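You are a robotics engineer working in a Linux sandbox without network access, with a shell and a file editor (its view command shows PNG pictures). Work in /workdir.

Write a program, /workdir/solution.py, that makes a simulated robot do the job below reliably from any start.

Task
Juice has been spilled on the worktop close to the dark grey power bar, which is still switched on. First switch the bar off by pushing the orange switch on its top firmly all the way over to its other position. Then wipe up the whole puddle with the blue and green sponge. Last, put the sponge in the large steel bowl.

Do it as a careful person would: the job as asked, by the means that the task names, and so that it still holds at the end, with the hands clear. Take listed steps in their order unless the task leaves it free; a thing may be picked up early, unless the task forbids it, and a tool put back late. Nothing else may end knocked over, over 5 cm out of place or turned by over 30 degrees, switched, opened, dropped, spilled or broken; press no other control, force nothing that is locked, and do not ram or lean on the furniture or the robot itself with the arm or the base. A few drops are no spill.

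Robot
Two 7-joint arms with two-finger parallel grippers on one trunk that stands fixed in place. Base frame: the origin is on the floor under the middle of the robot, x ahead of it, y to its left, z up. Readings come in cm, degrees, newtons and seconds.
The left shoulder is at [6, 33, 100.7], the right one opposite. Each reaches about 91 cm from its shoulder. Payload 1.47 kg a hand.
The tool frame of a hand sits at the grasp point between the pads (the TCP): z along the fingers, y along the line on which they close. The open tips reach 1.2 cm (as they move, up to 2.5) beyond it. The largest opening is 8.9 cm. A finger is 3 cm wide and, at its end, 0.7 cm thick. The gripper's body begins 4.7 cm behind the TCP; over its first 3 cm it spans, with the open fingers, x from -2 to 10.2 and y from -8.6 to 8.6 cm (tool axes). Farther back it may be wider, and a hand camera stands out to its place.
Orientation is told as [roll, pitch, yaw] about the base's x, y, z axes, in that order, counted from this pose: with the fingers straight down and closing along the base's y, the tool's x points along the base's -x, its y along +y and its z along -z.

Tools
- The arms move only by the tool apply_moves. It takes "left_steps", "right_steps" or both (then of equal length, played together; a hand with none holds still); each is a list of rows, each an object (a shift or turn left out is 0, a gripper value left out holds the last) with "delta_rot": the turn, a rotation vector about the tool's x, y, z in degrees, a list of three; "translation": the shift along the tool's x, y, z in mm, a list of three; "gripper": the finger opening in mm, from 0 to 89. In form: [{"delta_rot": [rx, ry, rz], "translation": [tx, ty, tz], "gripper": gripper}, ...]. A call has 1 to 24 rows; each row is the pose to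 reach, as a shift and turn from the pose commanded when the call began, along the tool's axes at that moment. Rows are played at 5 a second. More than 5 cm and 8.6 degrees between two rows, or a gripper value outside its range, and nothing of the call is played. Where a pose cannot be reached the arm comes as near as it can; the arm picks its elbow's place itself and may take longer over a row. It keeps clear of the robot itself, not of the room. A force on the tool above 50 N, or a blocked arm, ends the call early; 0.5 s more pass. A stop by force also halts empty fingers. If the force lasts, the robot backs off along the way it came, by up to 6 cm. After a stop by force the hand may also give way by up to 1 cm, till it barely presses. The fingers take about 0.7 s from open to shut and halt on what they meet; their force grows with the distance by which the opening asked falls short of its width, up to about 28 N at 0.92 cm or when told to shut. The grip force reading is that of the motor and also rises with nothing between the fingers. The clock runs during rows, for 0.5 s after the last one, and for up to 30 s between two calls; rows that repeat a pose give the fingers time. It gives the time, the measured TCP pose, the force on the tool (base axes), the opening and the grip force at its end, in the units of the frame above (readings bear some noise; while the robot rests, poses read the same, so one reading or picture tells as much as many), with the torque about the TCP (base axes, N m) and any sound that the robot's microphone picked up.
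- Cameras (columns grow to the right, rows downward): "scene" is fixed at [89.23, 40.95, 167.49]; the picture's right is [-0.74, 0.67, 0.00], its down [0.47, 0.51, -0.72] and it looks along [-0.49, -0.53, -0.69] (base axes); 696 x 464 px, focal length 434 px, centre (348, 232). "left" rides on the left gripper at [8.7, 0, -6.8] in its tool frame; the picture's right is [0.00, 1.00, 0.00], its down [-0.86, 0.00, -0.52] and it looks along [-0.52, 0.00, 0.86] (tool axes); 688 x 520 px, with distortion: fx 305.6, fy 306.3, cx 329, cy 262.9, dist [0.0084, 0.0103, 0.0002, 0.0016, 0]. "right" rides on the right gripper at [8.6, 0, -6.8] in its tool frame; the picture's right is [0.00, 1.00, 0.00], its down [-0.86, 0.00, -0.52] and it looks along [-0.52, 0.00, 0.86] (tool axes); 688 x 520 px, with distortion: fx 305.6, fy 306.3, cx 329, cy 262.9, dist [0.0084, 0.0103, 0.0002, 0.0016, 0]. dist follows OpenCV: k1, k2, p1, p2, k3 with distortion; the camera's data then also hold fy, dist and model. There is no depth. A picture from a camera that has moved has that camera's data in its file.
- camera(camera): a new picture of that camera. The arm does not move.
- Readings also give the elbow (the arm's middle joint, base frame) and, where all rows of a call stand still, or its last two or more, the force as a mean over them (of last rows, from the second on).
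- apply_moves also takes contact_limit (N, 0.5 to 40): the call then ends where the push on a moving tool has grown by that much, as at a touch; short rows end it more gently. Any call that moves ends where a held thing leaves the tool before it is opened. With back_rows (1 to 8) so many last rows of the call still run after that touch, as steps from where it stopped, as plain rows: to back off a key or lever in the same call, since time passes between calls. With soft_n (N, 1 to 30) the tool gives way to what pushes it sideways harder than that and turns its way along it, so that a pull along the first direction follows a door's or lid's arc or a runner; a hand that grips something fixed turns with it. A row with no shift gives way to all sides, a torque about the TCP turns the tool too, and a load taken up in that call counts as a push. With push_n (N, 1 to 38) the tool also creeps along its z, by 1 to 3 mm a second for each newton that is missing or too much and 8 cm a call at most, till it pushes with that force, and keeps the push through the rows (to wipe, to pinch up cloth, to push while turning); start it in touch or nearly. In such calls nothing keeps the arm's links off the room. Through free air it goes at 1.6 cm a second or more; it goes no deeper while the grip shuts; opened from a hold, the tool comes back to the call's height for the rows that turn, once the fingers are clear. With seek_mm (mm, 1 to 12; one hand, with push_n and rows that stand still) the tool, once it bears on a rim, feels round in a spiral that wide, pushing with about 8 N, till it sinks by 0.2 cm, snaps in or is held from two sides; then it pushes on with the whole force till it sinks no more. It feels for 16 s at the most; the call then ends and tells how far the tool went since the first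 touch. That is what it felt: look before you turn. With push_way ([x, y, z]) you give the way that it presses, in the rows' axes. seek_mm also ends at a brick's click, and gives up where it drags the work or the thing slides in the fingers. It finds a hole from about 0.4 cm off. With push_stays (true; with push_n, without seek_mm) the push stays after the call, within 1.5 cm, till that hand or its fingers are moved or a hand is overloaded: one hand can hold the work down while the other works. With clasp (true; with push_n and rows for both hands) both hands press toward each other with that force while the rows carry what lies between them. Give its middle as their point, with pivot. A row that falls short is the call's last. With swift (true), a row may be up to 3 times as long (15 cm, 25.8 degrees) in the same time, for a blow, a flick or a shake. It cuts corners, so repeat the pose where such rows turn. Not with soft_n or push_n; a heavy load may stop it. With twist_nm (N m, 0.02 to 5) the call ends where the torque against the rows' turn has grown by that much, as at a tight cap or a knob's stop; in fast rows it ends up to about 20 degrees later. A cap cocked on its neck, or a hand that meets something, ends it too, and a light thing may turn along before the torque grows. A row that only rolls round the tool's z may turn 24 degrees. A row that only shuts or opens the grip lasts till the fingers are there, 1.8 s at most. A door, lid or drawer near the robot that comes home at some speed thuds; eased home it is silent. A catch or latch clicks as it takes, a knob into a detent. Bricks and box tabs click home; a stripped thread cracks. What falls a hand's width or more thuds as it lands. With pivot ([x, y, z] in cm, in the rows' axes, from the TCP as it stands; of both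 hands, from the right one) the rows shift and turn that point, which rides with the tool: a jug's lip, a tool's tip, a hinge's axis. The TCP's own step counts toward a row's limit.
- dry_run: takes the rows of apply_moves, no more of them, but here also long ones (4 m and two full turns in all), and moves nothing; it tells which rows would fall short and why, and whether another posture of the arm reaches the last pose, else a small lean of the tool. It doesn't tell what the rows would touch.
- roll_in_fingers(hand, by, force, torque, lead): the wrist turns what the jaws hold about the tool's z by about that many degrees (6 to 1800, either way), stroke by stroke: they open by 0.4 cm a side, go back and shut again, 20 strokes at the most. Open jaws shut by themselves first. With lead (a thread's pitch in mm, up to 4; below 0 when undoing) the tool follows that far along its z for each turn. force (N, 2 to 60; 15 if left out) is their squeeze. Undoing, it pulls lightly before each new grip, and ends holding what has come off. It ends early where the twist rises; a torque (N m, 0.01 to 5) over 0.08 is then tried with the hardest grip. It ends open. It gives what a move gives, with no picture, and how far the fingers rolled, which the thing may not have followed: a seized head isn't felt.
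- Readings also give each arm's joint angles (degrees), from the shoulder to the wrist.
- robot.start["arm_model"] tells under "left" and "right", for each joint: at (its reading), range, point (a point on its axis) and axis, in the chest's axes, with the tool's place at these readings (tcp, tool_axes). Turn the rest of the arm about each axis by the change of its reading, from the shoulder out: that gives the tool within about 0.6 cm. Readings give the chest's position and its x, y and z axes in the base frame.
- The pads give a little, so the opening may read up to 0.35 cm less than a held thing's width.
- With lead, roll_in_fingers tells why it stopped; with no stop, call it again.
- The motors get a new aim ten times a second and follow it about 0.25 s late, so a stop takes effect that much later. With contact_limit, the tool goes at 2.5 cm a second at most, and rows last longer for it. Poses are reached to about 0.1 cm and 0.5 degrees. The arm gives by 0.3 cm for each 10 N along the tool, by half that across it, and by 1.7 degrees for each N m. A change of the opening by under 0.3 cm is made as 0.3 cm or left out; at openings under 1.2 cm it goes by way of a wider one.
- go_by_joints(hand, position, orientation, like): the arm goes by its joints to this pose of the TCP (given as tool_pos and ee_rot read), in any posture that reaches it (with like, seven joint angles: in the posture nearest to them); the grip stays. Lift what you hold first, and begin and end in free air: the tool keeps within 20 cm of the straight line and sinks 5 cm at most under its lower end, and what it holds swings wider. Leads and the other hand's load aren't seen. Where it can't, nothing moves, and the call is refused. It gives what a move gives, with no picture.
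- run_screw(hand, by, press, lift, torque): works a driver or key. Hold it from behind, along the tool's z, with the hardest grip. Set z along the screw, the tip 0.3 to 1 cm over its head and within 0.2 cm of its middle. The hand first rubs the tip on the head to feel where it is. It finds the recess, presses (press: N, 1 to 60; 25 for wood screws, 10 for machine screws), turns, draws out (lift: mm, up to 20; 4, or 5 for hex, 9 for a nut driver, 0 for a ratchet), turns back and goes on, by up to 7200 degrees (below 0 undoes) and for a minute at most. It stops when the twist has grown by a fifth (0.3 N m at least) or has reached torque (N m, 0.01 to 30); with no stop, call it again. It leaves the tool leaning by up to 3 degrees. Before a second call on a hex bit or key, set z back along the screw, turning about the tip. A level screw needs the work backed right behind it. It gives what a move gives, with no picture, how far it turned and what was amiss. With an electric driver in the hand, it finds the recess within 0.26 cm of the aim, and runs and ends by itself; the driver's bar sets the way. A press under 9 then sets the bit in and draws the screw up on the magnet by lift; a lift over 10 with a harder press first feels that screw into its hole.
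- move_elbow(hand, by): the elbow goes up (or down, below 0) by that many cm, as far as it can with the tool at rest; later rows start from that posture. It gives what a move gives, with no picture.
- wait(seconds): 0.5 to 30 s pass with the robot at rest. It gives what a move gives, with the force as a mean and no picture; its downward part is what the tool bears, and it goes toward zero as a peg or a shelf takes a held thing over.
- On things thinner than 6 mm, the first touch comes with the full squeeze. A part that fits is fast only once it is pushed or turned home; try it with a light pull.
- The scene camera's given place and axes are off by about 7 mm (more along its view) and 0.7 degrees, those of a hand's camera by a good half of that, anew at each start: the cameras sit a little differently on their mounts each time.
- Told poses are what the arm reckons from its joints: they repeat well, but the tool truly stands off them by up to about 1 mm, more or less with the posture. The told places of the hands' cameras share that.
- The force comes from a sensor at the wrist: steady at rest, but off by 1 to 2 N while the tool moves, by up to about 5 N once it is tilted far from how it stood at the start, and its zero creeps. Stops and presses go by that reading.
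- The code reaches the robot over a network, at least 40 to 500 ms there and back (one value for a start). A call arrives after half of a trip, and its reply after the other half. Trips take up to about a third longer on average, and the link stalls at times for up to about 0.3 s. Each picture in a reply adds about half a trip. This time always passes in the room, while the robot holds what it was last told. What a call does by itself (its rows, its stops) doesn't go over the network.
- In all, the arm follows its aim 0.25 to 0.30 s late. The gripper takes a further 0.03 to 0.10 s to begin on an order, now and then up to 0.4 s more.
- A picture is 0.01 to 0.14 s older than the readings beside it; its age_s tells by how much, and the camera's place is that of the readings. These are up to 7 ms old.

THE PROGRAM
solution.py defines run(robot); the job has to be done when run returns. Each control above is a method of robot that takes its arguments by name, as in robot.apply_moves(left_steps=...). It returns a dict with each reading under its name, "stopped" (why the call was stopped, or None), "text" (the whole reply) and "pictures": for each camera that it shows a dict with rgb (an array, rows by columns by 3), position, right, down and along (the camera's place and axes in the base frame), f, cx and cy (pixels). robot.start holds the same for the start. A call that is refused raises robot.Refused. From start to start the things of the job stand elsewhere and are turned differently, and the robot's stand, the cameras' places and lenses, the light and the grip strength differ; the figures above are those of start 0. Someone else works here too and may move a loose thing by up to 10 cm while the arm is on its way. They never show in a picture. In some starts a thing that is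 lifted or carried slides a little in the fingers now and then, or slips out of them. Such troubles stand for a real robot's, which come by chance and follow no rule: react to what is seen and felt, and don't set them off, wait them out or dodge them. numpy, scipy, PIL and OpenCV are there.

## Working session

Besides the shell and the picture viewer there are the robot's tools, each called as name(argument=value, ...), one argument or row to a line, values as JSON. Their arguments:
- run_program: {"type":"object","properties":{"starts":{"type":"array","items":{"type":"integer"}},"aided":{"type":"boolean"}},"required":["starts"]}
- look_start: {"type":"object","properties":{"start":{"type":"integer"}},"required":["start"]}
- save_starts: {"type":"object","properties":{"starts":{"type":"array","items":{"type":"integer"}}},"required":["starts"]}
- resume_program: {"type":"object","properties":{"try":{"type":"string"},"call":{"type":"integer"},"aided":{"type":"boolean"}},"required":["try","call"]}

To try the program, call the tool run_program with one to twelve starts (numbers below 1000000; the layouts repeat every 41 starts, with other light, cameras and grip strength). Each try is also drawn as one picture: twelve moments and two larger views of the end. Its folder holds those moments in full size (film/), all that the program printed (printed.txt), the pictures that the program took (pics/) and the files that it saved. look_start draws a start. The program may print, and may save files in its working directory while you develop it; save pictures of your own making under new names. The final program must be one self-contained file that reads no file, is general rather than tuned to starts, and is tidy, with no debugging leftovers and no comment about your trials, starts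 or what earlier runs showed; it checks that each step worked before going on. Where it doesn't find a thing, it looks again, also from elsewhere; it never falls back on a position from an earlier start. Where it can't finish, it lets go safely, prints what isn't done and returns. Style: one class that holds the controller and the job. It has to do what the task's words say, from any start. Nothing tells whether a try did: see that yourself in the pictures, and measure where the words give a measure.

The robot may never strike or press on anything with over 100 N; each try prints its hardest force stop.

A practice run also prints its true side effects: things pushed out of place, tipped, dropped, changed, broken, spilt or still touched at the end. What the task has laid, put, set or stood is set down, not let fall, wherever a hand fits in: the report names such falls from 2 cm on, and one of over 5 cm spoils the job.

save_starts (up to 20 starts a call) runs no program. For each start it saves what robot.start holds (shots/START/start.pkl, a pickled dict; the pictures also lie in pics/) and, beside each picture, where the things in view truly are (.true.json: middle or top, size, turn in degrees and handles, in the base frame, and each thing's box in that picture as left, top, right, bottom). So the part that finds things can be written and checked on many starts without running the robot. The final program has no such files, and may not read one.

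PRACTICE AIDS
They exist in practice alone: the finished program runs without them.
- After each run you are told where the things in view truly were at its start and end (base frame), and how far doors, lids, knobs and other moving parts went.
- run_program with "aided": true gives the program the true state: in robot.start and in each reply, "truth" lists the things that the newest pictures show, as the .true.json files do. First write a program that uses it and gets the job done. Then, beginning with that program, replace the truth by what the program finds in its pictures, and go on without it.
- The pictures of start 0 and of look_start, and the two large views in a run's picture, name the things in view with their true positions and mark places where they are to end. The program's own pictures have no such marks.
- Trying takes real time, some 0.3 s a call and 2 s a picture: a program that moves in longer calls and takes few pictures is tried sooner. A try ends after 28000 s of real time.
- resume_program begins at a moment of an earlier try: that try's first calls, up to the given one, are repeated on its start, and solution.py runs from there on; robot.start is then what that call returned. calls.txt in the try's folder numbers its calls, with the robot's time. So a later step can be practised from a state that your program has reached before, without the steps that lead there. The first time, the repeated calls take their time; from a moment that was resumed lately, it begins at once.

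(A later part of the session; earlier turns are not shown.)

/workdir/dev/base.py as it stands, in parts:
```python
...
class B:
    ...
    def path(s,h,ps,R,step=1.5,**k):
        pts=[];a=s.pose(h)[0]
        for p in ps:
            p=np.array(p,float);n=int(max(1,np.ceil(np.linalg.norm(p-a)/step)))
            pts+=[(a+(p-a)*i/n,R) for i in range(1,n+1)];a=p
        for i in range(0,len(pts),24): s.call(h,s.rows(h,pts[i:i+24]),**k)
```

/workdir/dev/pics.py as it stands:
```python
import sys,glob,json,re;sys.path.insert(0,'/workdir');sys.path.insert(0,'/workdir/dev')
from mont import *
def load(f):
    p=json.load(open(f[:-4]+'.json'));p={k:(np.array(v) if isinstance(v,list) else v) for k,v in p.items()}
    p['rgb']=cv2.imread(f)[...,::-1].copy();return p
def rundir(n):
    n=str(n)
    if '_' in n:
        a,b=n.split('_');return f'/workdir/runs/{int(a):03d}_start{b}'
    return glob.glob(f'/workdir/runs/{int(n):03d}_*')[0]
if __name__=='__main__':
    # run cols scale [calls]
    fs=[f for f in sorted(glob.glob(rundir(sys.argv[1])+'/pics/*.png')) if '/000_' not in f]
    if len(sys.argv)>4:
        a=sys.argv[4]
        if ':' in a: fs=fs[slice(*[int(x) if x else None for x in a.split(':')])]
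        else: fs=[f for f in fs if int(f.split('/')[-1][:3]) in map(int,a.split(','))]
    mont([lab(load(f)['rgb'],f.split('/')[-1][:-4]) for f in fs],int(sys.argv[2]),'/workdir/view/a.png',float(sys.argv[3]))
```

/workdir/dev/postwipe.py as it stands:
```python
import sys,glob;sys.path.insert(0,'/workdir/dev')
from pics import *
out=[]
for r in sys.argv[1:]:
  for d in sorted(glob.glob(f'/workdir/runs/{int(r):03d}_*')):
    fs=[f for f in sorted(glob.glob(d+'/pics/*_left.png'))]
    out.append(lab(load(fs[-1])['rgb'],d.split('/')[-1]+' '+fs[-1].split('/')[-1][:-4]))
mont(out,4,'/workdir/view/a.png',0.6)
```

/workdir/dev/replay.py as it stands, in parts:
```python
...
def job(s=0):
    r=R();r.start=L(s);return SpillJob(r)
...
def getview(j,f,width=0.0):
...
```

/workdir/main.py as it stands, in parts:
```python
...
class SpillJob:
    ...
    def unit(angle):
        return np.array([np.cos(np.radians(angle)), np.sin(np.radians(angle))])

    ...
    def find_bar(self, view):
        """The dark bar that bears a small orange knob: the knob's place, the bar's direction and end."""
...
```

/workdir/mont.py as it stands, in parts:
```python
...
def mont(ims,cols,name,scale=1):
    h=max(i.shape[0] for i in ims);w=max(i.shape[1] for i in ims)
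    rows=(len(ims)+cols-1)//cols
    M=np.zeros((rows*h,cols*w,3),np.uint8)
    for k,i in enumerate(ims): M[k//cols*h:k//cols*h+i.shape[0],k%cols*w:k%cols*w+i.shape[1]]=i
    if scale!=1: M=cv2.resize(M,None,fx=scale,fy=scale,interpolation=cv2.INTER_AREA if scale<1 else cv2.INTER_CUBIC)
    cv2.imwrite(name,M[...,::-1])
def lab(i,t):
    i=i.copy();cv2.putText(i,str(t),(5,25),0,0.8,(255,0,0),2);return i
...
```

run_program(
  starts=[31,32,33,34,35,36,37,38,39,40,20,61],
)

```text
start 31: the program ran to its end; ended at 134 s after 85 calls; force stops 0; side effects: none; picture: runs/022_start31/film.png
truly, at the start (base frame, cm): power bar switch middle [70.3, 15.3, 93.9], slid to 1.0 (shut 0.0, open 1.0); sponge middle [48.0, 1.1, 91.6]; steel mixing bowl middle [60.5, -24.5, 96.2], turned -78.0 degrees; cards drawer middle [58.5, 32.7, 97.5], slid to 0.0 (shut 0.0, open 10.0); headers drawer middle [58.5, 32.7, 92.0], slid to 0.0 (shut 0.0, open 10.0); boards drawer middle [58.5, 41.0, 97.5], slid to 0.0 (shut 0.0, open 10.0); parts chest middle [58.0, 41.0, 95.6], turned 90.0 degrees; heat sinks drawer middle [58.5, 41.0, 92.0], slid to 0.0 (shut 0.0, open 10.0)
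truly, at the end (base frame, cm): power bar switch middle [70.3, 14.3, 93.9], slid to -0.0 (shut 0.0, open 1.0); sponge middle [60.2, -23.9, 92.0]; steel mixing bowl middle [60.5, -24.5, 96.2], turned -78.0 degrees; boards drawer middle [58.5, 41.0, 97.5], slid to 0.0 (shut 0.0, open 10.0); parts chest middle [58.0, 41.0, 95.6], turned 90.0 degrees; cards drawer middle [58.5, 32.7, 97.5], slid to 0.0 (shut 0.0, open 10.0); cells drawer middle [58.5, 49.3, 97.5], slid to 0.0 (shut 0.0, open 10.0); heat sinks drawer middle [58.5, 41.0, 92.0], slid to 0.0 (shut 0.0, open 10.0); headers drawer middle [58.5, 32.7, 92.0], slid to 0.0 (shut 0.0, open 10.0); sticks drawer middle [58.5, 49.3, 92.0], slid to 0.0 (shut 0.0, open 10.0); system master stick middle [67.6, 23.7, 90.4], turned 102.0 degrees; fan rotor middle [78.4, 58.3, 96.0], turned to -0.0 degrees (shut -10000000.0, open 10000000.0)
truly, parts that move: power bar switch slides from 0 (shut) to 10 (open) mm: 10 at the start, -0 to 10 on the way, -0 at the end; cards drawer slides from 0 (shut) to 100 (open) mm: 0 at the start, 0 to 0 on the way, 0 at the end; headers drawer slides from 0 (shut) to 100 (open) mm: 0 at the start, 0 to 0 on the way, 0 at the end; boards drawer slides from 0 (shut) to 100 (open) mm: 0 at the start, 0 to 0 on the way, 0 at the end; heat sinks drawer slides from 0 (shut) to 100 (open) mm: 0 at the start, 0 to 0 on the way, 0 at the end; cells drawer slides from 0 (shut) to 100 (open) mm: 0 at the start, 0 to 0 on the way, 0 at the end; sticks drawer slides from 0 (shut) to 100 (open) mm: 0 at the start, 0 to 0 on the way, 0 at the end; write button slides from 0 (shut) to 1 (open) mm: -0 at the start, -0 to -0 on the way, -0 at the end
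The job is done.

start 32: the program ran to its end; ended at 147 s after 86 calls; force stops 0; side effects: none; picture: runs/022_start32/film.png
truly, at the start (base frame, cm): power bar switch middle [60.3, 10.3, 93.9], slid to 1.0 (shut 0.0, open 1.0); sponge middle [37.8, -7.4, 91.6]; steel mixing bowl middle [48.8, -32.1, 96.2], turned -158.0 degrees; cards drawer middle [48.5, 27.7, 97.5], slid to 0.0 (shut 0.0, open 10.0); memory card middle [51.7, 26.1, 96.1], turned 85.0 degrees; memory card middle [51.7, 29.3, 96.1], turned 89.0 degrees; headers drawer middle [48.5, 27.7, 92.0], slid to 0.0 (shut 0.0, open 10.0); parts chest middle [48.0, 36.0, 95.6], turned 90.0 degrees; pin header middle [50.3, 25.3, 90.8], turned 87.0 degrees; system master stick middle [57.6, 18.7, 90.4], turned 102.0 degrees; black wide plug middle [64.3, 4.0, 91.2], turned 90.0 degrees; white wide plug middle [64.3, -2.0, 91.2], turned 90.0 degrees
truly, at the end (base frame, cm): power bar switch middle [60.3, 9.3, 93.9], slid to 0.0 (shut 0.0, open 1.0); sponge middle [48.8, -31.8, 92.0]; steel mixing bowl middle [48.8, -32.1, 96.2], turned -158.0 degrees; parts chest middle [48.0, 36.0, 95.6], turned 90.0 degrees; cards drawer middle [48.5, 27.7, 97.5], slid to 0.0 (shut 0.0, open 10.0); memory card middle [51.7, 29.3, 96.1], turned 89.0 degrees; memory card middle [51.7, 26.1, 96.1], turned 85.0 degrees; headers drawer middle [48.5, 27.7, 92.0], slid to 0.0 (shut 0.0, open 10.0); pin header middle [50.3, 25.3, 90.8], turned 87.0 degrees; system master stick middle [57.6, 18.7, 90.4], turned 102.0 degrees; small monitor middle [65.7, -61.6, 95.0], turned 93.0 degrees; monitor stand middle [65.1, -62.3, 93.4], turned 93.0 degrees; pin header middle [74.2, -48.3, 90.3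], turned 96.0 degrees; socket header middle [74.4, -51.8, 90.3], turned 96.0 degrees; labelled zip bag middle [75.6, -49.5, 90.3]
truly, parts that move: power bar switch slides from 0 (shut) to 10 (open) mm: 10 at the start, -0 to 10 on the way, 0 at the end; cards drawer slides from 0 (shut) to 100 (open) mm: 0 at the start, 0 to 0 on the way, 0 at the end; headers drawer slides from 0 (shut) to 100 (open) mm: 0 at the start, 0 to 0 on the way, 0 at the end; boards drawer slides from 0 (shut) to 100 (open) mm: 0 at the start, 0 to 0 on the way, 0 at the end; write button slides from 0 (shut) to 1 (open) mm: -0 at the start, -0 to -0 on the way, -0 at the end; heat sinks drawer slides from 0 (shut) to 100 (open) mm: 0 at the start, 0 to 0 on the way, 0 at the end; back charger bay spring slides from 0 (shut) to 2 (open) mm: -0 at the start, -0 to -0 on the way, -0 at the end; front charger bay spring slides from 0 (shut) to 2 (open) mm: -0 at the start, -0 to -0 on the way, -0 at the end
The job is done.

start 33: the program ran to its end; ended at 199 s after 119 calls; force stops 0; side effects: none; picture: runs/022_start33/film.png
truly, at the start (base frame, cm): power bar switch middle [65.3, 15.3, 93.9], slid to 1.0 (shut 0.0, open 1.0); sponge middle [50.6, -4.7, 91.6]; steel mixing bowl middle [50.3, -24.9, 96.2], turned -81.0 degrees
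truly, at the end (base frame, cm): power bar switch middle [65.3, 14.3, 93.9], slid to 0.0 (shut 0.0, open 1.0); sponge middle [51.0, -25.1, 92.1]; steel mixing bowl middle [50.3, -24.9, 96.2], turned -81.0 degrees; cards drawer middle [53.5, 32.7, 97.5], slid to 0.0 (shut 0.0, open 10.0); parts chest middle [53.0, 41.0, 95.6], turned 90.0 degrees; system master stick middle [62.6, 23.7, 90.4], turned 102.0 degrees; small monitor middle [70.7, -56.6, 95.0], turned 93.0 degrees; monitor stand middle [70.1, -57.3, 93.4], turned 93.0 degrees; pin header middle [79.2, -43.3, 90.3], turned 96.0 degrees; socket header middle [79.4, -46.8, 90.3], turned 96.0 degrees
truly, parts that move: power bar switch slides from 0 (shut) to 10 (open) mm: 10 at the start, -0 to 10 on the way, 0 at the end; cards drawer slides from 0 (shut) to 100 (open) mm: 0 at the start, 0 to 0 on the way, 0 at the end; headers drawer slides from 0 (shut) to 100 (open) mm: 0 at the start, 0 to 0 on the way, 0 at the end; write button slides from 0 (shut) to 1 (open) mm: -0 at the start, -0 to -0 on the way, -0 at the end; boards drawer slides from 0 (shut) to 100 (open) mm: 0 at the start, 0 to 0 on the way, 0 at the end; back charger bay spring slides from 0 (shut) to 2 (open) mm: -0 at the start, -0 to -0 on the way, -0 at the end; front charger bay spring slides from 0 (shut) to 2 (open) mm: -0 at the start, -0 to -0 on the way, -0 at the end; heat sinks drawer slides from 0 (shut) to 100 (open) mm: 0 at the start, 0 to 0 on the way, 0 at the end
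The job is done.

start 34: the program ran to its end; ended at 153 s after 86 calls; force stops 0; side effects: none; picture: runs/022_start34/film.png
truly, at the start (base frame, cm): power bar switch middle [65.3, 10.3, 93.9], slid to 1.0 (shut 0.0, open 1.0); sponge middle [46.2, -6.9, 91.6]; steel mixing bowl middle [52.7, -29.6, 96.2], turned 105.0 degrees
truly, at the end (base frame, cm): power bar switch middle [65.3, 9.3, 93.9], slid to 0.0 (shut 0.0, open 1.0); sponge middle [53.4, -29.1, 92.2]; steel mixing bowl middle [52.7, -29.6, 96.2], turned 105.0 degrees; parts chest middle [53.0, 36.0, 95.6], turned 90.0 degrees; system master stick middle [62.6, 18.8, 90.4], turned 102.0 degrees; small monitor middle [70.7, -61.6, 95.0], turned 93.0 degrees; monitor stand middle [70.1, -62.2, 93.4], turned 93.0 degrees; pin header middle [79.2, -48.3, 90.3], turned 96.0 degrees
truly, parts that move: power bar switch slides from 0 (shut) to 10 (open) mm: 10 at the start, -0 to 10 on the way, 0 at the end; cards drawer slides from 0 (shut) to 100 (open) mm: 0 at the start, 0 to 0 on the way, 0 at the end; headers drawer slides from 0 (shut) to 100 (open) mm: 0 at the start, 0 to 0 on the way, 0 at the end; boards drawer slides from 0 (shut) to 100 (open) mm: 0 at the start, 0 to 0 on the way, 0 at the end; write button slides from 0 (shut) to 1 (open) mm: -0 at the start, -0 to -0 on the way, -0 at the end; heat sinks drawer slides from 0 (shut) to 100 (open) mm: 0 at the start, 0 to 0 on the way, 0 at the end; back charger bay spring slides from 0 (shut) to 2 (open) mm: -0 at the start, -0 to -0 on the way, -0 at the end; front charger bay spring slides from 0 (shut) to 2 (open) mm: -0 at the start, -0 to -0 on the way, -0 at the end
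The job is done.

start 35: the program ran to its end; ended at 172 s after 87 calls; force stops 0; side effects: none; picture: runs/022_start35/film.png
truly, at the start (base frame, cm): power bar switch middle [65.3, 15.3, 93.9], slid to 1.0 (shut 0.0, open 1.0); sponge middle [59.2, -3.7, 91.6]; steel mixing bowl middle [55.7, -28.3, 96.2], turned 90.0 degrees; cards drawer middle [53.5, 32.7, 97.5], slid to 0.0 (shut 0.0, open 10.0); memory card middle [56.7, 34.3, 96.1], turned 89.0 degrees; headers drawer middle [53.5, 32.7, 92.0], slid to 0.0 (shut 0.0, open 10.0); boards drawer middle [53.5, 41.0, 97.5], slid to 0.0 (shut 0.0, open 10.0); parts chest middle [53.0, 41.0, 95.6], turned 90.0 degrees; system master stick middle [62.6, 23.7, 90.4], turned 102.0 degrees; heat sinks drawer middle [53.5, 41.0, 92.0], slid to 0.0 (shut 0.0, open 10.0); cells drawer middle [53.5, 49.3, 97.5], slid to 0.0 (shut 0.0, open 10.0)
truly, at the end (base frame, cm): power bar switch middle [65.3, 14.3, 93.9], slid to -0.0 (shut 0.0, open 1.0); sponge middle [56.3, -28.8, 92.1]; steel mixing bowl middle [55.7, -28.3, 96.2], turned 90.0 degrees; boards drawer middle [53.5, 41.0, 97.5], slid to 0.0 (shut 0.0, open 10.0); cards drawer middle [53.5, 32.7, 97.5], slid to 0.0 (shut 0.0, open 10.0); parts chest middle [53.0, 41.0, 95.6], turned 90.0 degrees; cells drawer middle [53.5, 49.3, 97.5], slid to 0.0 (shut 0.0, open 10.0); memory card middle [56.7, 34.3, 96.1], turned 89.0 degrees; rechargeable cell middle [57.7, 49.3, 96.7], turned 90.0 degrees; heat sinks drawer middle [53.5, 41.0, 92.0], slid to 0.0 (shut 0.0, open 10.0); headers drawer middle [53.5, 32.7, 92.0], slid to 0.0 (shut 0.0, open 10.0); sticks drawer middle [53.5, 49.3, 92.0], slid to 0.0 (shut 0.0, open 10.0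); system master stick middle [62.6, 23.7, 90.4], turned 102.0 degrees; fan rotor middle [73.4, 58.3, 96.0], turned to -0.0 degrees (shut -10000000.0, open 10000000.0); fume fan middle [74.0, 58.0, 95.3], turned 65.0 degrees; cell charger middle [80.0, 34.5, 91.1], turned 90.0 degrees
truly, parts that move: power bar switch slides from 0 (shut) to 10 (open) mm: 10 at the start, -0 to 10 on the way, -0 at the end; cards drawer slides from 0 (shut) to 100 (open) mm: 0 at the start, 0 to 0 on the way, 0 at the end; headers drawer slides from 0 (shut) to 100 (open) mm: 0 at the start, 0 to 0 on the way, 0 at the end; boards drawer slides from 0 (shut) to 100 (open) mm: 0 at the start, 0 to 0 on the way, 0 at the end; heat sinks drawer slides from 0 (shut) to 100 (open) mm: 0 at the start, 0 to 0 on the way, 0 at the end; cells drawer slides from 0 (shut) to 100 (open) mm: 0 at the start, 0 to 0 on the way, 0 at the end; write button slides from 0 (shut) to 1 (open) mm: -0 at the start, -0 to -0 on the way, -0 at the end; back charger bay spring slides from 0 (shut) to 2 (open) mm: -0 at the start, -0 to -0 on the way, -0 at the end
The job is done.

start 36: the program ran to its end; ended at 140 s after 86 calls; force stops 0; side effects: none; picture: runs/022_start36/film.png
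truly, at the start (base frame, cm): power bar switch middle [65.3, 20.3, 93.9], slid to 1.0 (shut 0.0, open 1.0); sponge middle [58.9, -0.4, 91.6]; steel mixing bowl middle [50.2, -24.2, 96.2], turned 70.0 degrees; cells drawer middle [53.5, 54.3, 97.5], slid to 0.0 (shut 0.0, open 10.0); boards drawer middle [53.5, 46.0, 97.5], slid to 0.0 (shut 0.0, open 10.0); parts chest middle [53.0, 46.0, 95.6], turned 90.0 degrees; black controller board middle [55.1, 47.6, 96.2], turned 88.0 degrees
truly, at the end (base frame, cm): power bar switch middle [65.3, 19.3, 93.9], slid to 0.0 (shut 0.0, open 1.0); sponge middle [49.7, -23.6, 92.1]; steel mixing bowl middle [50.2, -24.2, 96.2], turned 70.0 degrees; cards drawer middle [53.5, 37.7, 97.5], slid to 0.0 (shut 0.0, open 10.0); boards drawer middle [53.5, 46.0, 97.5], slid to 0.0 (shut 0.0, open 10.0); parts chest middle [53.0, 46.0, 95.6], turned 90.0 degrees; red controller board middle [55.1, 44.4, 96.2], turned 93.0 degrees; memory card middle [56.7, 39.3, 96.1], turned 89.0 degrees; memory card middle [56.7, 36.1, 96.1], turned 85.0 degrees; black controller board middle [55.1, 47.6, 96.2], turned 88.0 degrees; cells drawer middle [53.5, 54.3, 97.5], slid to 0.0 (shut 0.0, open 10.0); headers drawer middle [53.5, 37.7, 92.0], slid to 0.0 (shut 0.0, open 10.0); heat sinks drawer middle [53.5, 46.0, 92.0], slid to 0.0 (shut 0.0, open 10.0); rechargeable cell middle [57.7, 54.3, 96.7], turned 90.0 degrees; sticks drawer middle [53.5, 54.3, 92.0], slid to 0.0 (shut 0.0, open 10.0); usb stick middle [55.3, 52.1, 90.9], turned 87.0 degrees
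truly, parts that move: power bar switch slides from 0 (shut) to 10 (open) mm: 10 at the start, -0 to 10 on the way, 0 at the end; cells drawer slides from 0 (shut) to 100 (open) mm: 0 at the start, 0 to 0 on the way, 0 at the end; boards drawer slides from 0 (shut) to 100 (open) mm: 0 at the start, 0 to 0 on the way, 0 at the end; cards drawer slides from 0 (shut) to 100 (open) mm: 0 at the start, 0 to 0 on the way, 0 at the end; headers drawer slides from 0 (shut) to 100 (open) mm: 0 at the start, 0 to 0 on the way, 0 at the end; heat sinks drawer slides from 0 (shut) to 100 (open) mm: 0 at the start, 0 to 0 on the way, 0 at the end; write button slides from 0 (shut) to 1 (open) mm: -0 at the start, -0 to -0 on the way, -0 at the end; back charger bay spring slides from 0 (shut) to 2 (open) mm: -0 at the start, -0 to -0 on the way, -0 at the end
The job is done.

start 37: the program ran to its end; ended at 133 s after 86 calls; force stops 0; side effects: none; picture: runs/022_start37/film.png
truly, at the start (base frame, cm): power bar switch middle [60.3, 15.3, 93.9], slid to 1.0 (shut 0.0, open 1.0); sponge middle [46.9, -2.1, 91.6]; steel mixing bowl middle [47.8, -26.2, 96.2], turned -175.0 degrees; cards drawer middle [48.5, 32.7, 97.5], slid to 0.0 (shut 0.0, open 10.0); memory card middle [51.7, 31.1, 96.1], turned 85.0 degrees; memory card middle [51.7, 34.3, 96.1], turned 89.0 degrees; boards drawer middle [48.5, 41.0, 97.5], slid to 0.0 (shut 0.0, open 10.0); headers drawer middle [48.5, 32.7, 92.0], slid to 0.0 (shut 0.0, open 10.0); parts chest middle [48.0, 41.0, 95.6], turned 90.0 degrees; black controller board middle [50.1, 42.6, 96.2], turned 88.0 degrees; heat sinks drawer middle [48.5, 41.0, 92.0], slid to 0.0 (shut 0.0, open 10.0); system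 master stick middle [57.6, 23.7, 90.4], turned 102.0 degrees; cells drawer middle [48.5, 49.3, 97.5], slid to 0.0 (shut 0.0, open 10.0)
truly, at the end (base frame, cm): power bar switch middle [60.3, 14.3, 93.9], slid to 0.0 (shut 0.0, open 1.0); sponge middle [47.2, -25.8, 92.1]; steel mixing bowl middle [47.8, -26.2, 96.2], turned -175.0 degrees; boards drawer middle [48.5, 41.0, 97.5], slid to 0.0 (shut 0.0, open 10.0); cards drawer middle [48.5, 32.7, 97.5], slid to 0.0 (shut 0.0, open 10.0); parts chest middle [48.0, 41.0, 95.6], turned 90.0 degrees; black controller board middle [50.1, 42.6, 96.2], turned 88.0 degrees; cells drawer middle [48.5, 49.3, 97.5], slid to 0.0 (shut 0.0, open 10.0); memory card middle [51.7, 34.3, 96.1], turned 89.0 degrees; memory card middle [51.7, 31.1, 96.1], turned 85.0 degrees; rechargeable cell middle [52.7, 49.3, 96.7], turned 90.0 degrees; heat sinks drawer middle [48.5, 41.0, 92.0], slid to 0.0 (shut 0.0, open 10.0); headers drawer middle [48.5, 32.7, 92.0], slid to 0.0 (shut 0.0, open 10.0); sticks drawer middle [48.5, 49.3, 92.0], slid to 0.0 (shut 0.0, open 10.0); system master stick middle [57.6, 23.7, 90.4], turned 102.0 degrees; monitor stand middle [65.1, -57.3, 93.4], turned 93.0 degrees
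truly, parts that move: power bar switch slides from 0 (shut) to 10 (open) mm: 10 at the start, -0 to 10 on the way, 0 at the end; cards drawer slides from 0 (shut) to 100 (open) mm: 0 at the start, 0 to 0 on the way, 0 at the end; boards drawer slides from 0 (shut) to 100 (open) mm: 0 at the start, 0 to 0 on the way, 0 at the end; headers drawer slides from 0 (shut) to 100 (open) mm: 0 at the start, 0 to 0 on the way, 0 at the end; heat sinks drawer slides from 0 (shut) to 100 (open) mm: 0 at the start, 0 to 0 on the way, 0 at the end; cells drawer slides from 0 (shut) to 100 (open) mm: 0 at the start, 0 to 0 on the way, 0 at the end; write button slides from 0 (shut) to 1 (open) mm: -0 at the start, -0 to -0 on the way, -0 at the end; back charger bay spring slides from 0 (shut) to 2 (open) mm: -0 at the start, -0 to -0 on the way, -0 at the end
The job is done.

start 38: the program ran to its end; ended at 132 s after 86 calls; force stops 0; side effects: none; picture: runs/022_start38/film.png
truly, at the start (base frame, cm): power bar switch middle [70.3, 15.3, 93.9], slid to 1.0 (shut 0.0, open 1.0); sponge middle [61.5, -3.5, 91.6]; steel mixing bowl middle [60.0, -29.5, 96.2], turned 12.0 degrees; cells drawer middle [58.5, 49.3, 97.5], slid to 0.0 (shut 0.0, open 10.0)
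truly, at the end (base frame, cm): power bar switch middle [70.3, 14.3, 93.9], slid to -0.0 (shut 0.0, open 1.0); sponge middle [61.0, -29.5, 92.3]; steel mixing bowl middle [60.0, -29.5, 96.2], turned 12.0 degrees; boards drawer middle [58.5, 41.0, 97.5], slid to 0.0 (shut 0.0, open 10.0); parts chest middle [58.0, 41.0, 95.6], turned 90.0 degrees; cards drawer middle [58.5, 32.7, 97.5], slid to 0.0 (shut 0.0, open 10.0); cells drawer middle [58.5, 49.3, 97.5], slid to 0.0 (shut 0.0, open 10.0); red controller board middle [60.1, 39.4, 96.2], turned 93.0 degrees; black controller board middle [60.1, 42.6, 96.2], turned 88.0 degrees; memory card middle [61.7, 34.3, 96.1], turned 89.0 degrees; memory card middle [61.7, 31.1, 96.1], turned 85.0 degrees; heat sinks drawer middle [58.5, 41.0, 92.0], slid to 0.0 (shut 0.0, open 10.0); rechargeable cell middle [62.7, 49.3, 96.7], turned 90.0 degrees; headers drawer middle [58.5, 32.7, 92.0], slid to 0.0 (shut 0.0, open 10.0); system master stick middle [67.6, 23.7, 90.4], turned 102.0 degrees; small monitor middle [75.7, -56.6, 95.0], turned 93.0 degrees
truly, parts that move: power bar switch slides from 0 (shut) to 10 (open) mm: 10 at the start, -0 to 10 on the way, -0 at the end; cells drawer slides from 0 (shut) to 100 (open) mm: 0 at the start, 0 to 0 on the way, 0 at the end; cards drawer slides from 0 (shut) to 100 (open) mm: 0 at the start, 0 to 0 on the way, 0 at the end; boards drawer slides from 0 (shut) to 100 (open) mm: 0 at the start, 0 to 0 on the way, 0 at the end; headers drawer slides from 0 (shut) to 100 (open) mm: 0 at the start, 0 to 0 on the way, 0 at the end; heat sinks drawer slides from 0 (shut) to 100 (open) mm: 0 at the start, 0 to 0 on the way, 0 at the end; write button slides from 0 (shut) to 1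 (open) mm: -0 at the start, -0 to -0 on the way, -0 at the end; back charger bay spring slides from 0 (shut) to 2 (open) mm: -0 at the start, -0 to -0 on the way, -0 at the end
The job is done.

start 39: the program ran to its end; ended at 149 s after 98 calls; force stops 0; side effects: none; picture: runs/022_start39/film.png
truly, at the start (base frame, cm): power bar switch middle [65.3, 10.3, 93.9], slid to 1.0 (shut 0.0, open 1.0); sponge middle [45.8, -4.8, 91.6]; steel mixing bowl middle [49.5, -26.0, 96.2], turned 176.0 degrees
truly, at the end (base frame, cm): power bar switch middle [65.3, 9.3, 93.9], slid to 0.0 (shut 0.0, open 1.0); sponge middle [49.8, -25.8, 92.0]; steel mixing bowl middle [49.5, -26.0, 96.2], turned 176.0 degrees; parts chest middle [53.0, 36.0, 95.6], turned 90.0 degrees; system master stick middle [62.6, 18.8, 90.4], turned 102.0 degrees; small monitor middle [70.7, -61.6, 95.0], turned 93.0 degrees; monitor stand middle [70.1, -62.2, 93.4], turned 93.0 degrees; pin header middle [79.2, -48.3, 90.3], turned 96.0 degrees
truly, parts that move: power bar switch slides from 0 (shut) to 10 (open) mm: 10 at the start, -0 to 10 on the way, 0 at the end; cards drawer slides from 0 (shut) to 100 (open) mm: 0 at the start, 0 to 0 on the way, 0 at the end; headers drawer slides from 0 (shut) to 100 (open) mm: 0 at the start, 0 to 0 on the way, 0 at the end; boards drawer slides from 0 (shut) to 100 (open) mm: 0 at the start, 0 to 0 on the way, 0 at the end; write button slides from 0 (shut) to 1 (open) mm: -0 at the start, -0 to -0 on the way, -0 at the end; heat sinks drawer slides from 0 (shut) to 100 (open) mm: 0 at the start, 0 to 0 on the way, 0 at the end; back charger bay spring slides from 0 (shut) to 2 (open) mm: -0 at the start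, -0 to -0 on the way, -0 at the end; front charger bay spring slides from 0 (shut) to 2 (open) mm: -0 at the start, -0 to -0 on the way, -0 at the end
The job is done.

start 40: the program ran to its end; ended at 136 s after 86 calls; force stops 0; side effects: none; picture: runs/022_start40/film.png
truly, at the start (base frame, cm): power bar switch middle [70.3, 15.3, 93.9], slid to 1.0 (shut 0.0, open 1.0); sponge middle [53.6, -0.5, 91.6]; steel mixing bowl middle [54.3, -32.8, 96.2], turned 75.0 degrees; cells drawer middle [58.5, 49.3, 97.5], slid to 0.0 (shut 0.0, open 10.0); rechargeable cell middle [62.7, 49.3, 96.7], turned 90.0 degrees; boards drawer middle [58.5, 41.0, 97.5], slid to 0.0 (shut 0.0, open 10.0); sticks drawer middle [58.5, 49.3, 92.0], slid to 0.0 (shut 0.0, open 10.0); parts chest middle [58.0, 41.0, 95.6], turned 90.0 degrees; heat sinks drawer middle [58.5, 41.0, 92.0], slid to 0.0 (shut 0.0, open 10.0); cards drawer middle [58.5, 32.7, 97.5], slid to 0.0 (shut 0.0, open 10.0)
truly, at the end (base frame, cm): power bar switch middle [70.3, 14.3, 93.9], slid to -0.0 (shut 0.0, open 1.0); sponge middle [55.0, -32.8, 92.1]; steel mixing bowl middle [54.3, -32.8, 96.2], turned 75.0 degrees; boards drawer middle [58.5, 41.0, 97.5], slid to 0.0 (shut 0.0, open 10.0); parts chest middle [58.0, 41.0, 95.6], turned 90.0 degrees; cards drawer middle [58.5, 32.7, 97.5], slid to 0.0 (shut 0.0, open 10.0); cells drawer middle [58.5, 49.3, 97.5], slid to 0.0 (shut 0.0, open 10.0); memory card middle [61.7, 34.3, 96.1], turned 89.0 degrees; memory card middle [61.7, 31.1, 96.1], turned 85.0 degrees; heat sinks drawer middle [58.5, 41.0, 92.0], slid to 0.0 (shut 0.0, open 10.0); rechargeable cell middle [62.7, 49.3, 96.7], turned 90.0 degrees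; headers drawer middle [58.5, 32.7, 92.0], slid to 0.0 (shut 0.0, open 10.0); sticks drawer middle [58.5, 49.3, 92.0], slid to 0.0 (shut 0.0, open 10.0); system master stick middle [67.6, 23.7, 90.4], turned 102.0 degrees; small monitor middle [75.7, -56.6, 95.0], turned 93.0 degrees; monitor stand middle [75.1, -57.3, 93.4], turned 93.0 degrees
truly, parts that move: power bar switch slides from 0 (shut) to 10 (open) mm: 10 at the start, -0 to 10 on the way, -0 at the end; cells drawer slides from 0 (shut) to 100 (open) mm: 0 at the start, 0 to 0 on the way, 0 at the end; boards drawer slides from 0 (shut) to 100 (open) mm: 0 at the start, 0 to 0 on the way, 0 at the end; sticks drawer slides from 0 (shut) to 100 (open) mm: 0 at the start, 0 to 0 on the way, 0 at the end; heat sinks drawer slides from 0 (shut) to 100 (open) mm: 0 at the start, 0 to 0 on the way, 0 at the end; cards drawer slides from 0 (shut) to 100 (open) mm: 0 at the start, 0 to 0 on the way, 0 at the end; headers drawer slides from 0 (shut) to 100 (open) mm: 0 at the start, 0 to 0 on the way, 0 at the end; write button slides from 0 (shut) to 1 (open) mm: -0 at the start, -0 to -0 on the way, -0 at the end
The job is done.

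start 20: the simulator could not run this start; take another

start 61: the simulator could not run this start; take another
```

```bash
cd /workdir && python dev/postwipe.py 22 && ls runs | grep ^022 && for d in runs/022_start33 runs/022_start39; do echo $d; ls $d/pics | tr '\n' ' '; echo; done
```

```text
022_start31
022_start32
022_start33
022_start34
022_start35
022_start36
022_start37
022_start38
022_start39
022_start40
runs/022_start33
000_left.json 000_left.png 000_right.json 000_right.png 000_scene.json 000_scene.png 001_scene.json 001_scene.png 005_left.json 005_left.png 029_left.json 029_left.png 056_left.json 056_left.png 057_scene.json 057_scene.png 059_left.json 059_left.png 061_left.json 061_left.png 064_scene.json 064_scene.png 068_right.json 068_right.png 069_scene.json 069_scene.png 071_right.json 071_right.png 073_scene.json 073_scene.png 074_right.json 074_right.png 085_right.json 085_right.png 087_scene.json 087_scene.png 088_right.json 088_right.png 090_right.json 090_right.png 093_right.json 093_right.png 096_scene.json 096_scene.png 119_scene.json 119_scene.png 122_left.json 122_left.png 124_scene.json 124_scene.png 125_scene.json 125_scene.png 127_right.json 127_right.png 139_right.json 139_right.png 140_scene.json 140_scene.png 
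runs/022_start39
000_left.json 000_left.png 000_right.json 000_right.png 000_scene.json 000_scene.png 001_scene.json 001_scene.png 005_left.json 005_left.png 028_left.json 028_left.png 029_scene.json 029_scene.png 031_left.json 031_left.png 033_left.json 033_left.png 036_scene.json 036_scene.png 040_right.json 040_right.png 041_scene.json 041_scene.png 043_right.json 043_right.png 045_scene.json 045_scene.png 046_right.json 046_right.png 057_right.json 057_right.png 059_scene.json 059_scene.png 060_right.json 060_right.png 062_right.json 062_right.png 065_right.json 065_right.png 068_scene.json 068_scene.png 092_scene.json 092_scene.png 095_left.json 095_left.png 098_scene.json 098_scene.png 099_scene.json 099_scene.png 101_right.json 101_right.png 113_right.json 113_right.png 114_scene.json 114_scene.png 
```

View /workdir/view/a.png

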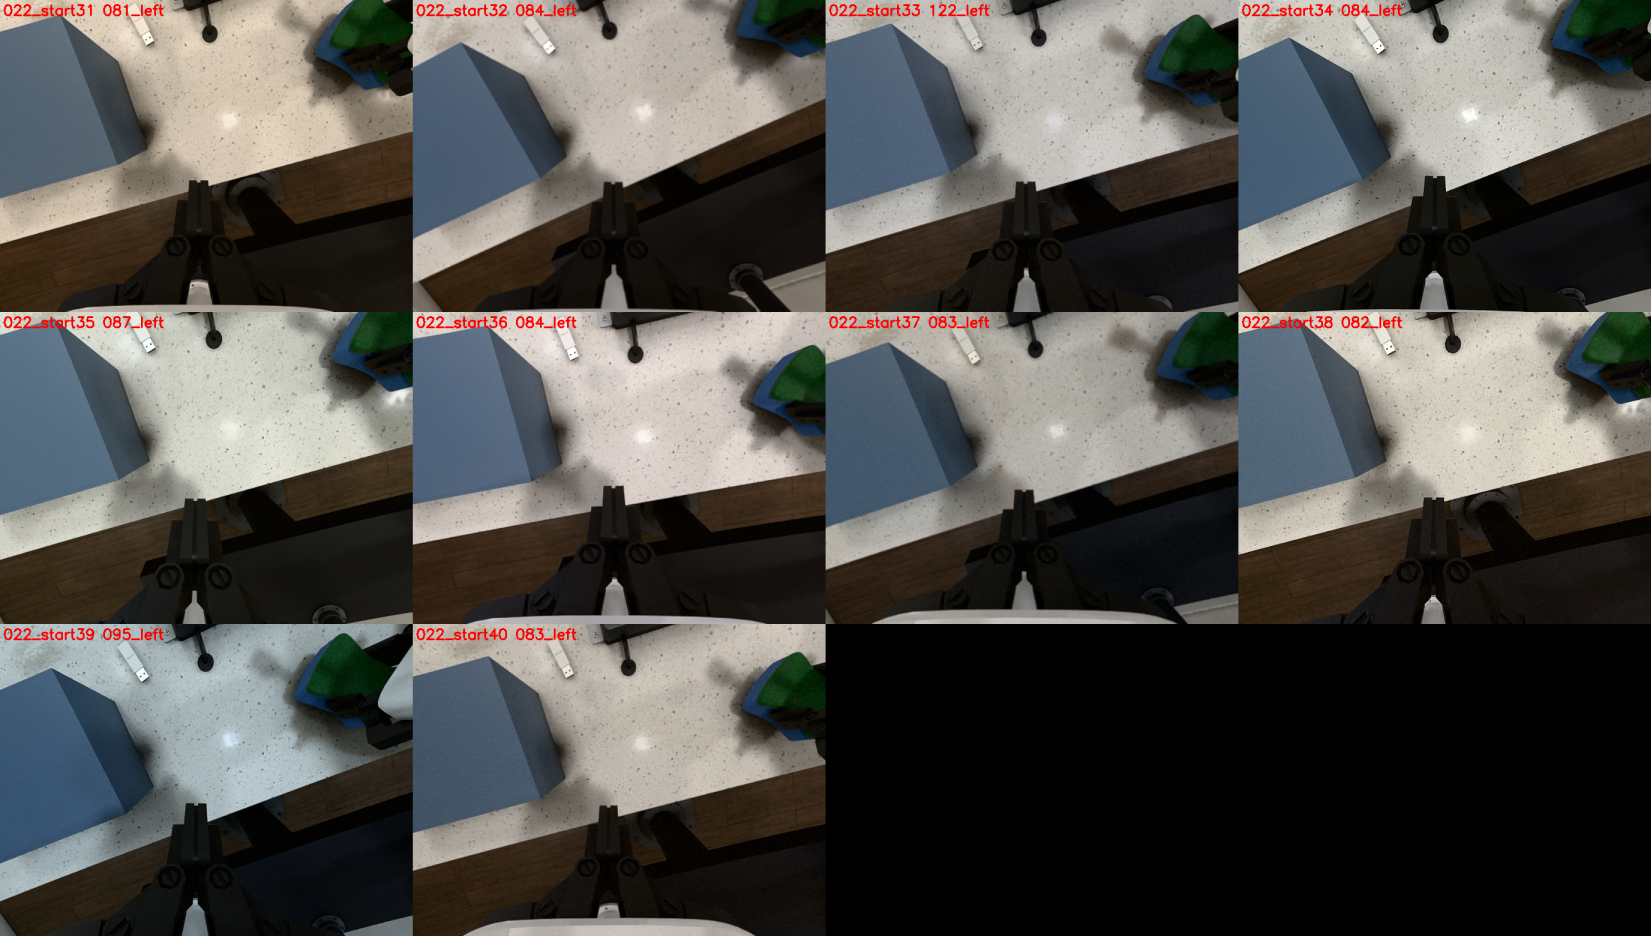

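```bash
cd /workdir && sed -n 1,60p runs/022_start33/calls.txt | cut -c1-220; cat dev/pics.py
```

```text
1 0.1 s camera
2 5.2 s apply_moves
3 6.5 s apply_moves
4 6.8 s camera
5 9.4 s apply_moves
6 10.6 s wait
7 12.9 s apply_moves
8 14.2 s wait
9 15.6 s apply_moves
10 17.6 s apply_moves
11 19.4 s apply_moves
12 20.7 s wait
13 24.1 s apply_moves
14 25.4 s wait
15 26.9 s apply_moves
16 28.2 s wait
17 29.4 s apply_moves
18 30.6 s wait
19 33.6 s apply_moves
20 35.0 s apply_moves
21 36.7 s apply_moves
22 38.3 s apply_moves
23 38.6 s camera
24 41.1 s apply_moves
25 42.4 s wait
26 44.6 s apply_moves
27 45.9 s wait
28 47.1 s apply_moves
29 49.1 s apply_moves
30 51.0 s apply_moves
31 52.3 s wait
32 55.0 s apply_moves
33 56.3 s wait
34 58.1 s apply_moves
35 59.4 s wait
36 61.0 s apply_moves
37 62.4 s wait
38 63.6 s apply_moves
39 64.9 s wait
40 67.9 s apply_moves
41 69.3 s apply_moves
42 71.0 s apply_moves
43 72.6 s apply_moves
44 72.9 s camera
45 73.3 s camera
46 75.4 s apply_moves
47 75.6 s camera
48 77.8 s apply_moves
49 78.0 s camera
50 81.2 s apply_moves
51 81.4 s camera
52 86.4 s apply_moves
53 87.7 s apply_moves
54 88.0 s camera
55 88.4 s camera
56 90.7 s apply_moves
57 90.9 s camera
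58 93.3 s apply_moves
59 93.6 s camera
60 94.0 s camera
import sys,glob,json,re;sys.path.insert(0,'/workdir');sys.path.insert(0,'/workdir/dev')
from mont import *
def load(f):
    p=json.load(open(f[:-4]+'.json'));p={k:(np.array(v) if isinstance(v,list) else v) for k,v in p.items()}
    p['rgb']=cv2.imread(f)[...,::-1].copy();return p
def rundir(n):
    n=str(n)
    if '_' in n:
        a,b=n.split('_');return f'/workdir/runs/{int(a):03d}_start{b}'
    return glob.glob(f'/workdir/runs/{int(n):03d}_*')[0]
if __name__=='__main__':
    # run cols scale [calls]
    fs=[f for f in sorted(glob.glob(rundir(sys.argv[1])+'/pics/*.png')) if '/000_' not in f]
    if len(sys.argv)>4:
        a=sys.argv[4]
        if ':' in a: fs=fs[slice(*[int(x) if x else None for x in a.split(':')])]
        else: fs=[f for f in fs if int(f.split('/')[-1][:3]) in map(int,a.split(','))]
    mont([lab(load(f)['rgb'],f.split('/')[-1][:-4]) for f in fs],int(sys.argv[2]),'/workdir/view/a.png',float(sys.argv[3]))
```

```bash
cd /workdir && python - <<'E'
import sys,glob;sys.path.insert(0,'dev')
from pics import *
out=[]
for s in (33,37):
    d=f'runs/022_start{s}/pics/'
    L=sorted(glob.glob(d+'*_left.png')); S=sorted(glob.glob(d+'*_scene.png'))
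    for f in (L[-2],L[-1],S[-1]):
        out.append(lab(cv2.resize(load(f)['rgb'],(688,490)),f'{s} '+f.split('/')[-1]))
mont(out,3,'view/a.png',0.8)
E
```

```text
(no output)
```

View /workdir/view/a.png

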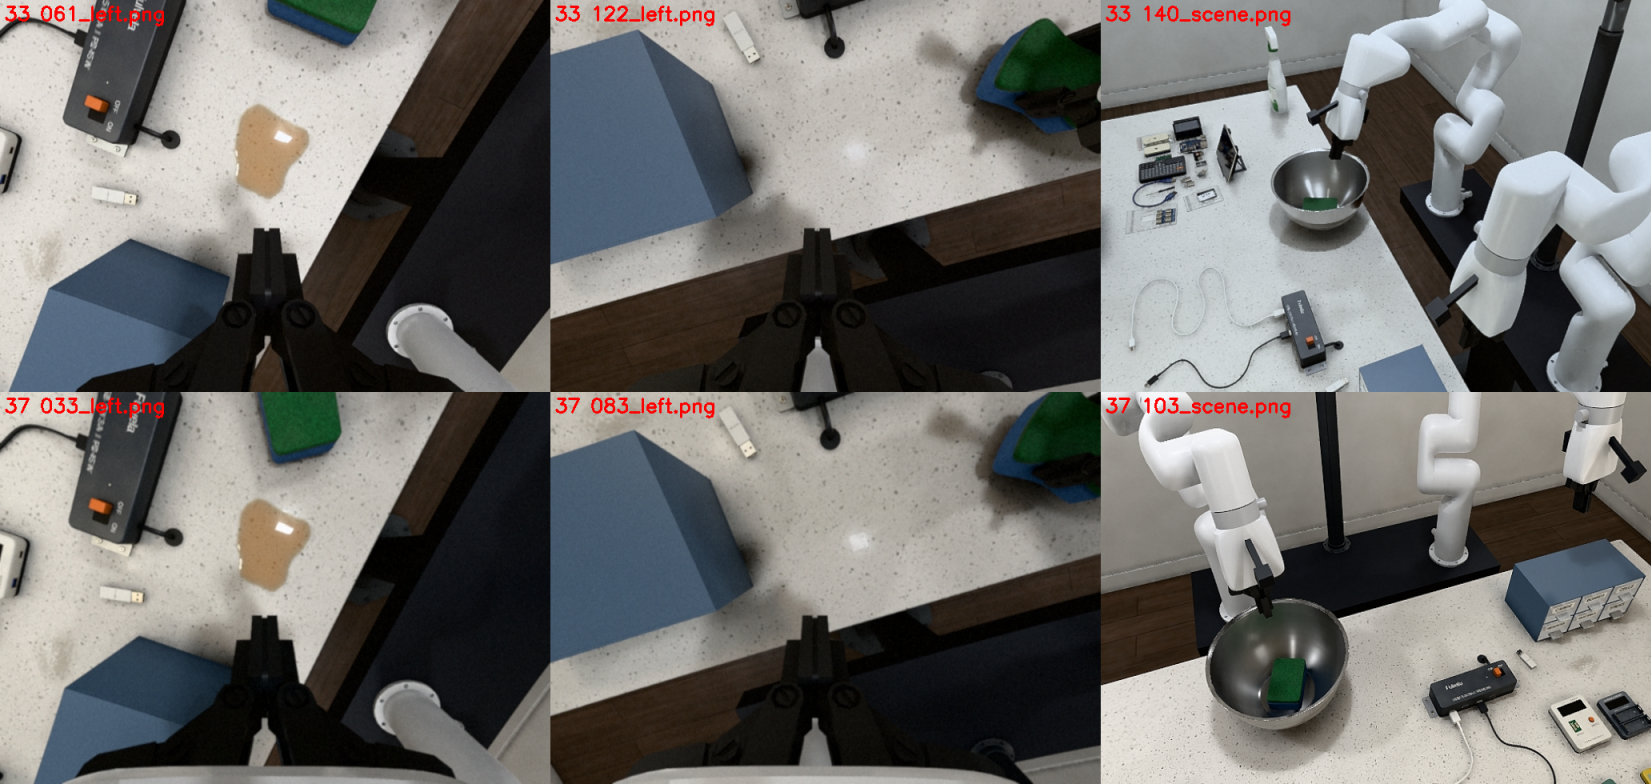

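```bash
cd /workdir && cat dev/replay.py | head -50; ls runs/022_start33; python - <<'E'
import sys,glob;sys.path.insert(0,'dev')
from pics import *
out=[]
d='runs/022_start33/pics/'
for n in ('005','029','056'):
    out.append(lab(load(d+n+'_left.png')['rgb'],n))
mont(out,3,'view/a.png',0.8)
E
```

```text
import sys,glob,json,re,os,pickle;sys.path.insert(0,'/workdir');sys.path.insert(0,'/workdir/dev')
from pics import *
from cs import truth,S
os.chdir("/workdir")
import main
from main import *
class R: pass
def job(s=0):
    r=R();r.start=L(s);return SpillJob(r)
_J=job();_rel={}
for h in ('left','right'):
    p=_J.robot.start['pictures'][h];pl,ax=_J.measured(h)
    _rel[h]=np.array([p['right'],p['down'],p['along']])@ax
def getview(j,f,width=0.0):
    p=load(f);cam=f[:-4].split('_')[-1];j.state=dict(j.state)
    if cam!='scene':
        ax=np.array([p['right'],p['down'],p['along']]).T@_rel[cam]
        j.state[cam+'_tool_pos']=p['position']-ax@j.lens[cam]
        j.state[cam+'_ee_rot']=Rotation.from_matrix(ax@FINGERS_DOWN).as_euler('xyz',degrees=True)
        j.state[cam+'_width']=8.88 if '/000_' in f else width
    j.robot.camera=lambda camera:{'pictures':{cam:p}}
    v=j.view(cam);v.rgb=p['rgb'];return v
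def layout(f): return int(re.search(r'start(\d+)',f).group(1))%41
def runpics(cam,first=7): return [f for f in sorted(glob.glob(f'/workdir/runs/*/pics/*_{cam}.png')) if int(f.split('/runs/')[1][:3])>=first and '/000_' not in f]
def short(f): return f.split('/runs/')[1].replace('_start','_').replace('/pics','')[:-4]

def startview(j,cam):
    j.robot.camera=lambda camera:j.robot.start
    v=j.view(cam);v.rgb=j.robot.start['pictures'][cam]['rgb'];return v
calls.txt
film
film.png
pics
printed.txt
solution.py
```

View /workdir/view/a.png

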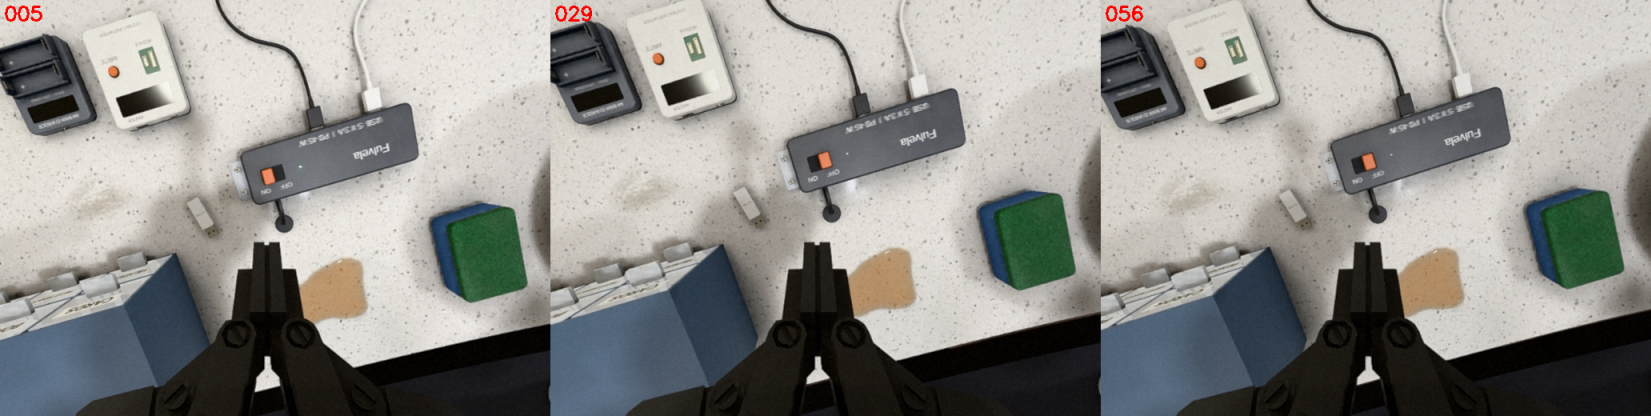

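```bash
cd /workdir && python - <<'E'
import sys;sys.path.insert(0,'dev')
from replay import *
j=job(0)
for d in sorted(glob.glob('runs/022_*'))+sorted(glob.glob('runs/015_*'))+sorted(glob.glob('runs/016_*')):
    fs=[f for f in sorted(glob.glob(d+'/pics/*_left.png')) if '/000_' not in f]
    bs=[j.find_bar(getview(j,f)) for f in fs[:3]]
    if bs[0] is None or bs[1] is None: print(d,'none',[f[-12:] for f in fs[:3]]);continue
    u=j.unit(bs[0].angle)
    print(d[5:],[f[-12:-9] for f in fs[:3]],[None if b is None else round(float((b.place-bs[0].place)@u),2) for b in bs[1:]],'end',[None if b is None else round(float((b.place-b.end)@u),2) for b in bs])
E
```

```text
022_start31 ['005', '027', '030'] [1.03, None] end [2.35, 3.3, None]
022_start32 ['005', '029', '032'] [1.01, None] end [2.25, 3.25, None]
022_start33 ['005', '029', '056'] [0.66, 1.01] end [2.3, 3.0, 3.2]
022_start34 ['005', '030', '033'] [0.99, None] end [2.35, 3.35, None]
022_start35 ['005', '030', '033'] [1.08, 1.04] end [2.2, 3.3, 3.26]
022_start36 ['005', '029', '032'] [1.04, None] end [2.3, 3.2, None]
022_start37 ['005', '028', '031'] [1.01, None] end [2.3, 3.25, None]
022_start38 ['005', '029', '032'] [1.01, None] end [2.4, 3.25, None]
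022_start39 ['005', '028', '031'] [1.0, None] end [2.3, 3.4, None]
022_start40 ['005', '029', '032'] [0.88, 1.0] end [2.25, 3.25, 3.04]
015_start24 ['005', '029', '032'] [0.92, None] end [2.25, 3.3, None]
015_start42 ['005', '029', '032'] [0.97, None] end [2.3, 3.2, None]
015_start43 ['005', '027', '030'] [0.97, None] end [2.35, 3.25, None]
015_start45 ['005', '027', '030'] [0.95, None] end [2.25, 3.2, None]
015_start46 ['005', '025', '028'] [0.96, None] end [2.1, 3.15, None]
015_start47 ['005', '029', '032'] [1.07, None] end [2.45, 3.5, None]
015_start48 ['005', '028', '031'] [0.96, None] end [2.3, 3.3, None]
015_start49 ['005', '028', '031'] [0.99, None] end [2.4, 3.4, None]
016_start51 ['005', '030', '033'] [1.01, None] end [2.35, 3.3, None]
016_start52 ['005', '027', '030'] [0.99, None] end [2.3, 3.25, None]
016_start53 ['005', '027', '030'] [0.98, None] end [2.15, 3.1, None]
016_start54 ['005', '026', '029'] [0.97, None] end [2.4, 3.45, None]
016_start55 ['005', '028', '031'] [1.02, None] end [2.3, 3.25, None]
016_start56 ['005', '029', '032'] [1.02, None] end [2.35, 3.3, None]
016_start57 ['005', '029', '032'] [0.99, None] end [2.35, 3.35, None]
016_start58 ['005', '030', '033'] [1.06, None] end [2.4, 3.3, None]
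016_start59 ['005', '028', '031'] [0.99, None] end [2.3, 3.2, None]
016_start60 ['005', '028', '031'] [1.03, None] end [2.2, 3.35, None]
016_start62 ['005', '028', '031'] [1.0, None] end [2.3, 3.25, None]
016_start63 ['005', '028', '031'] [1.05, None] end [2.3, 3.35, None]
```

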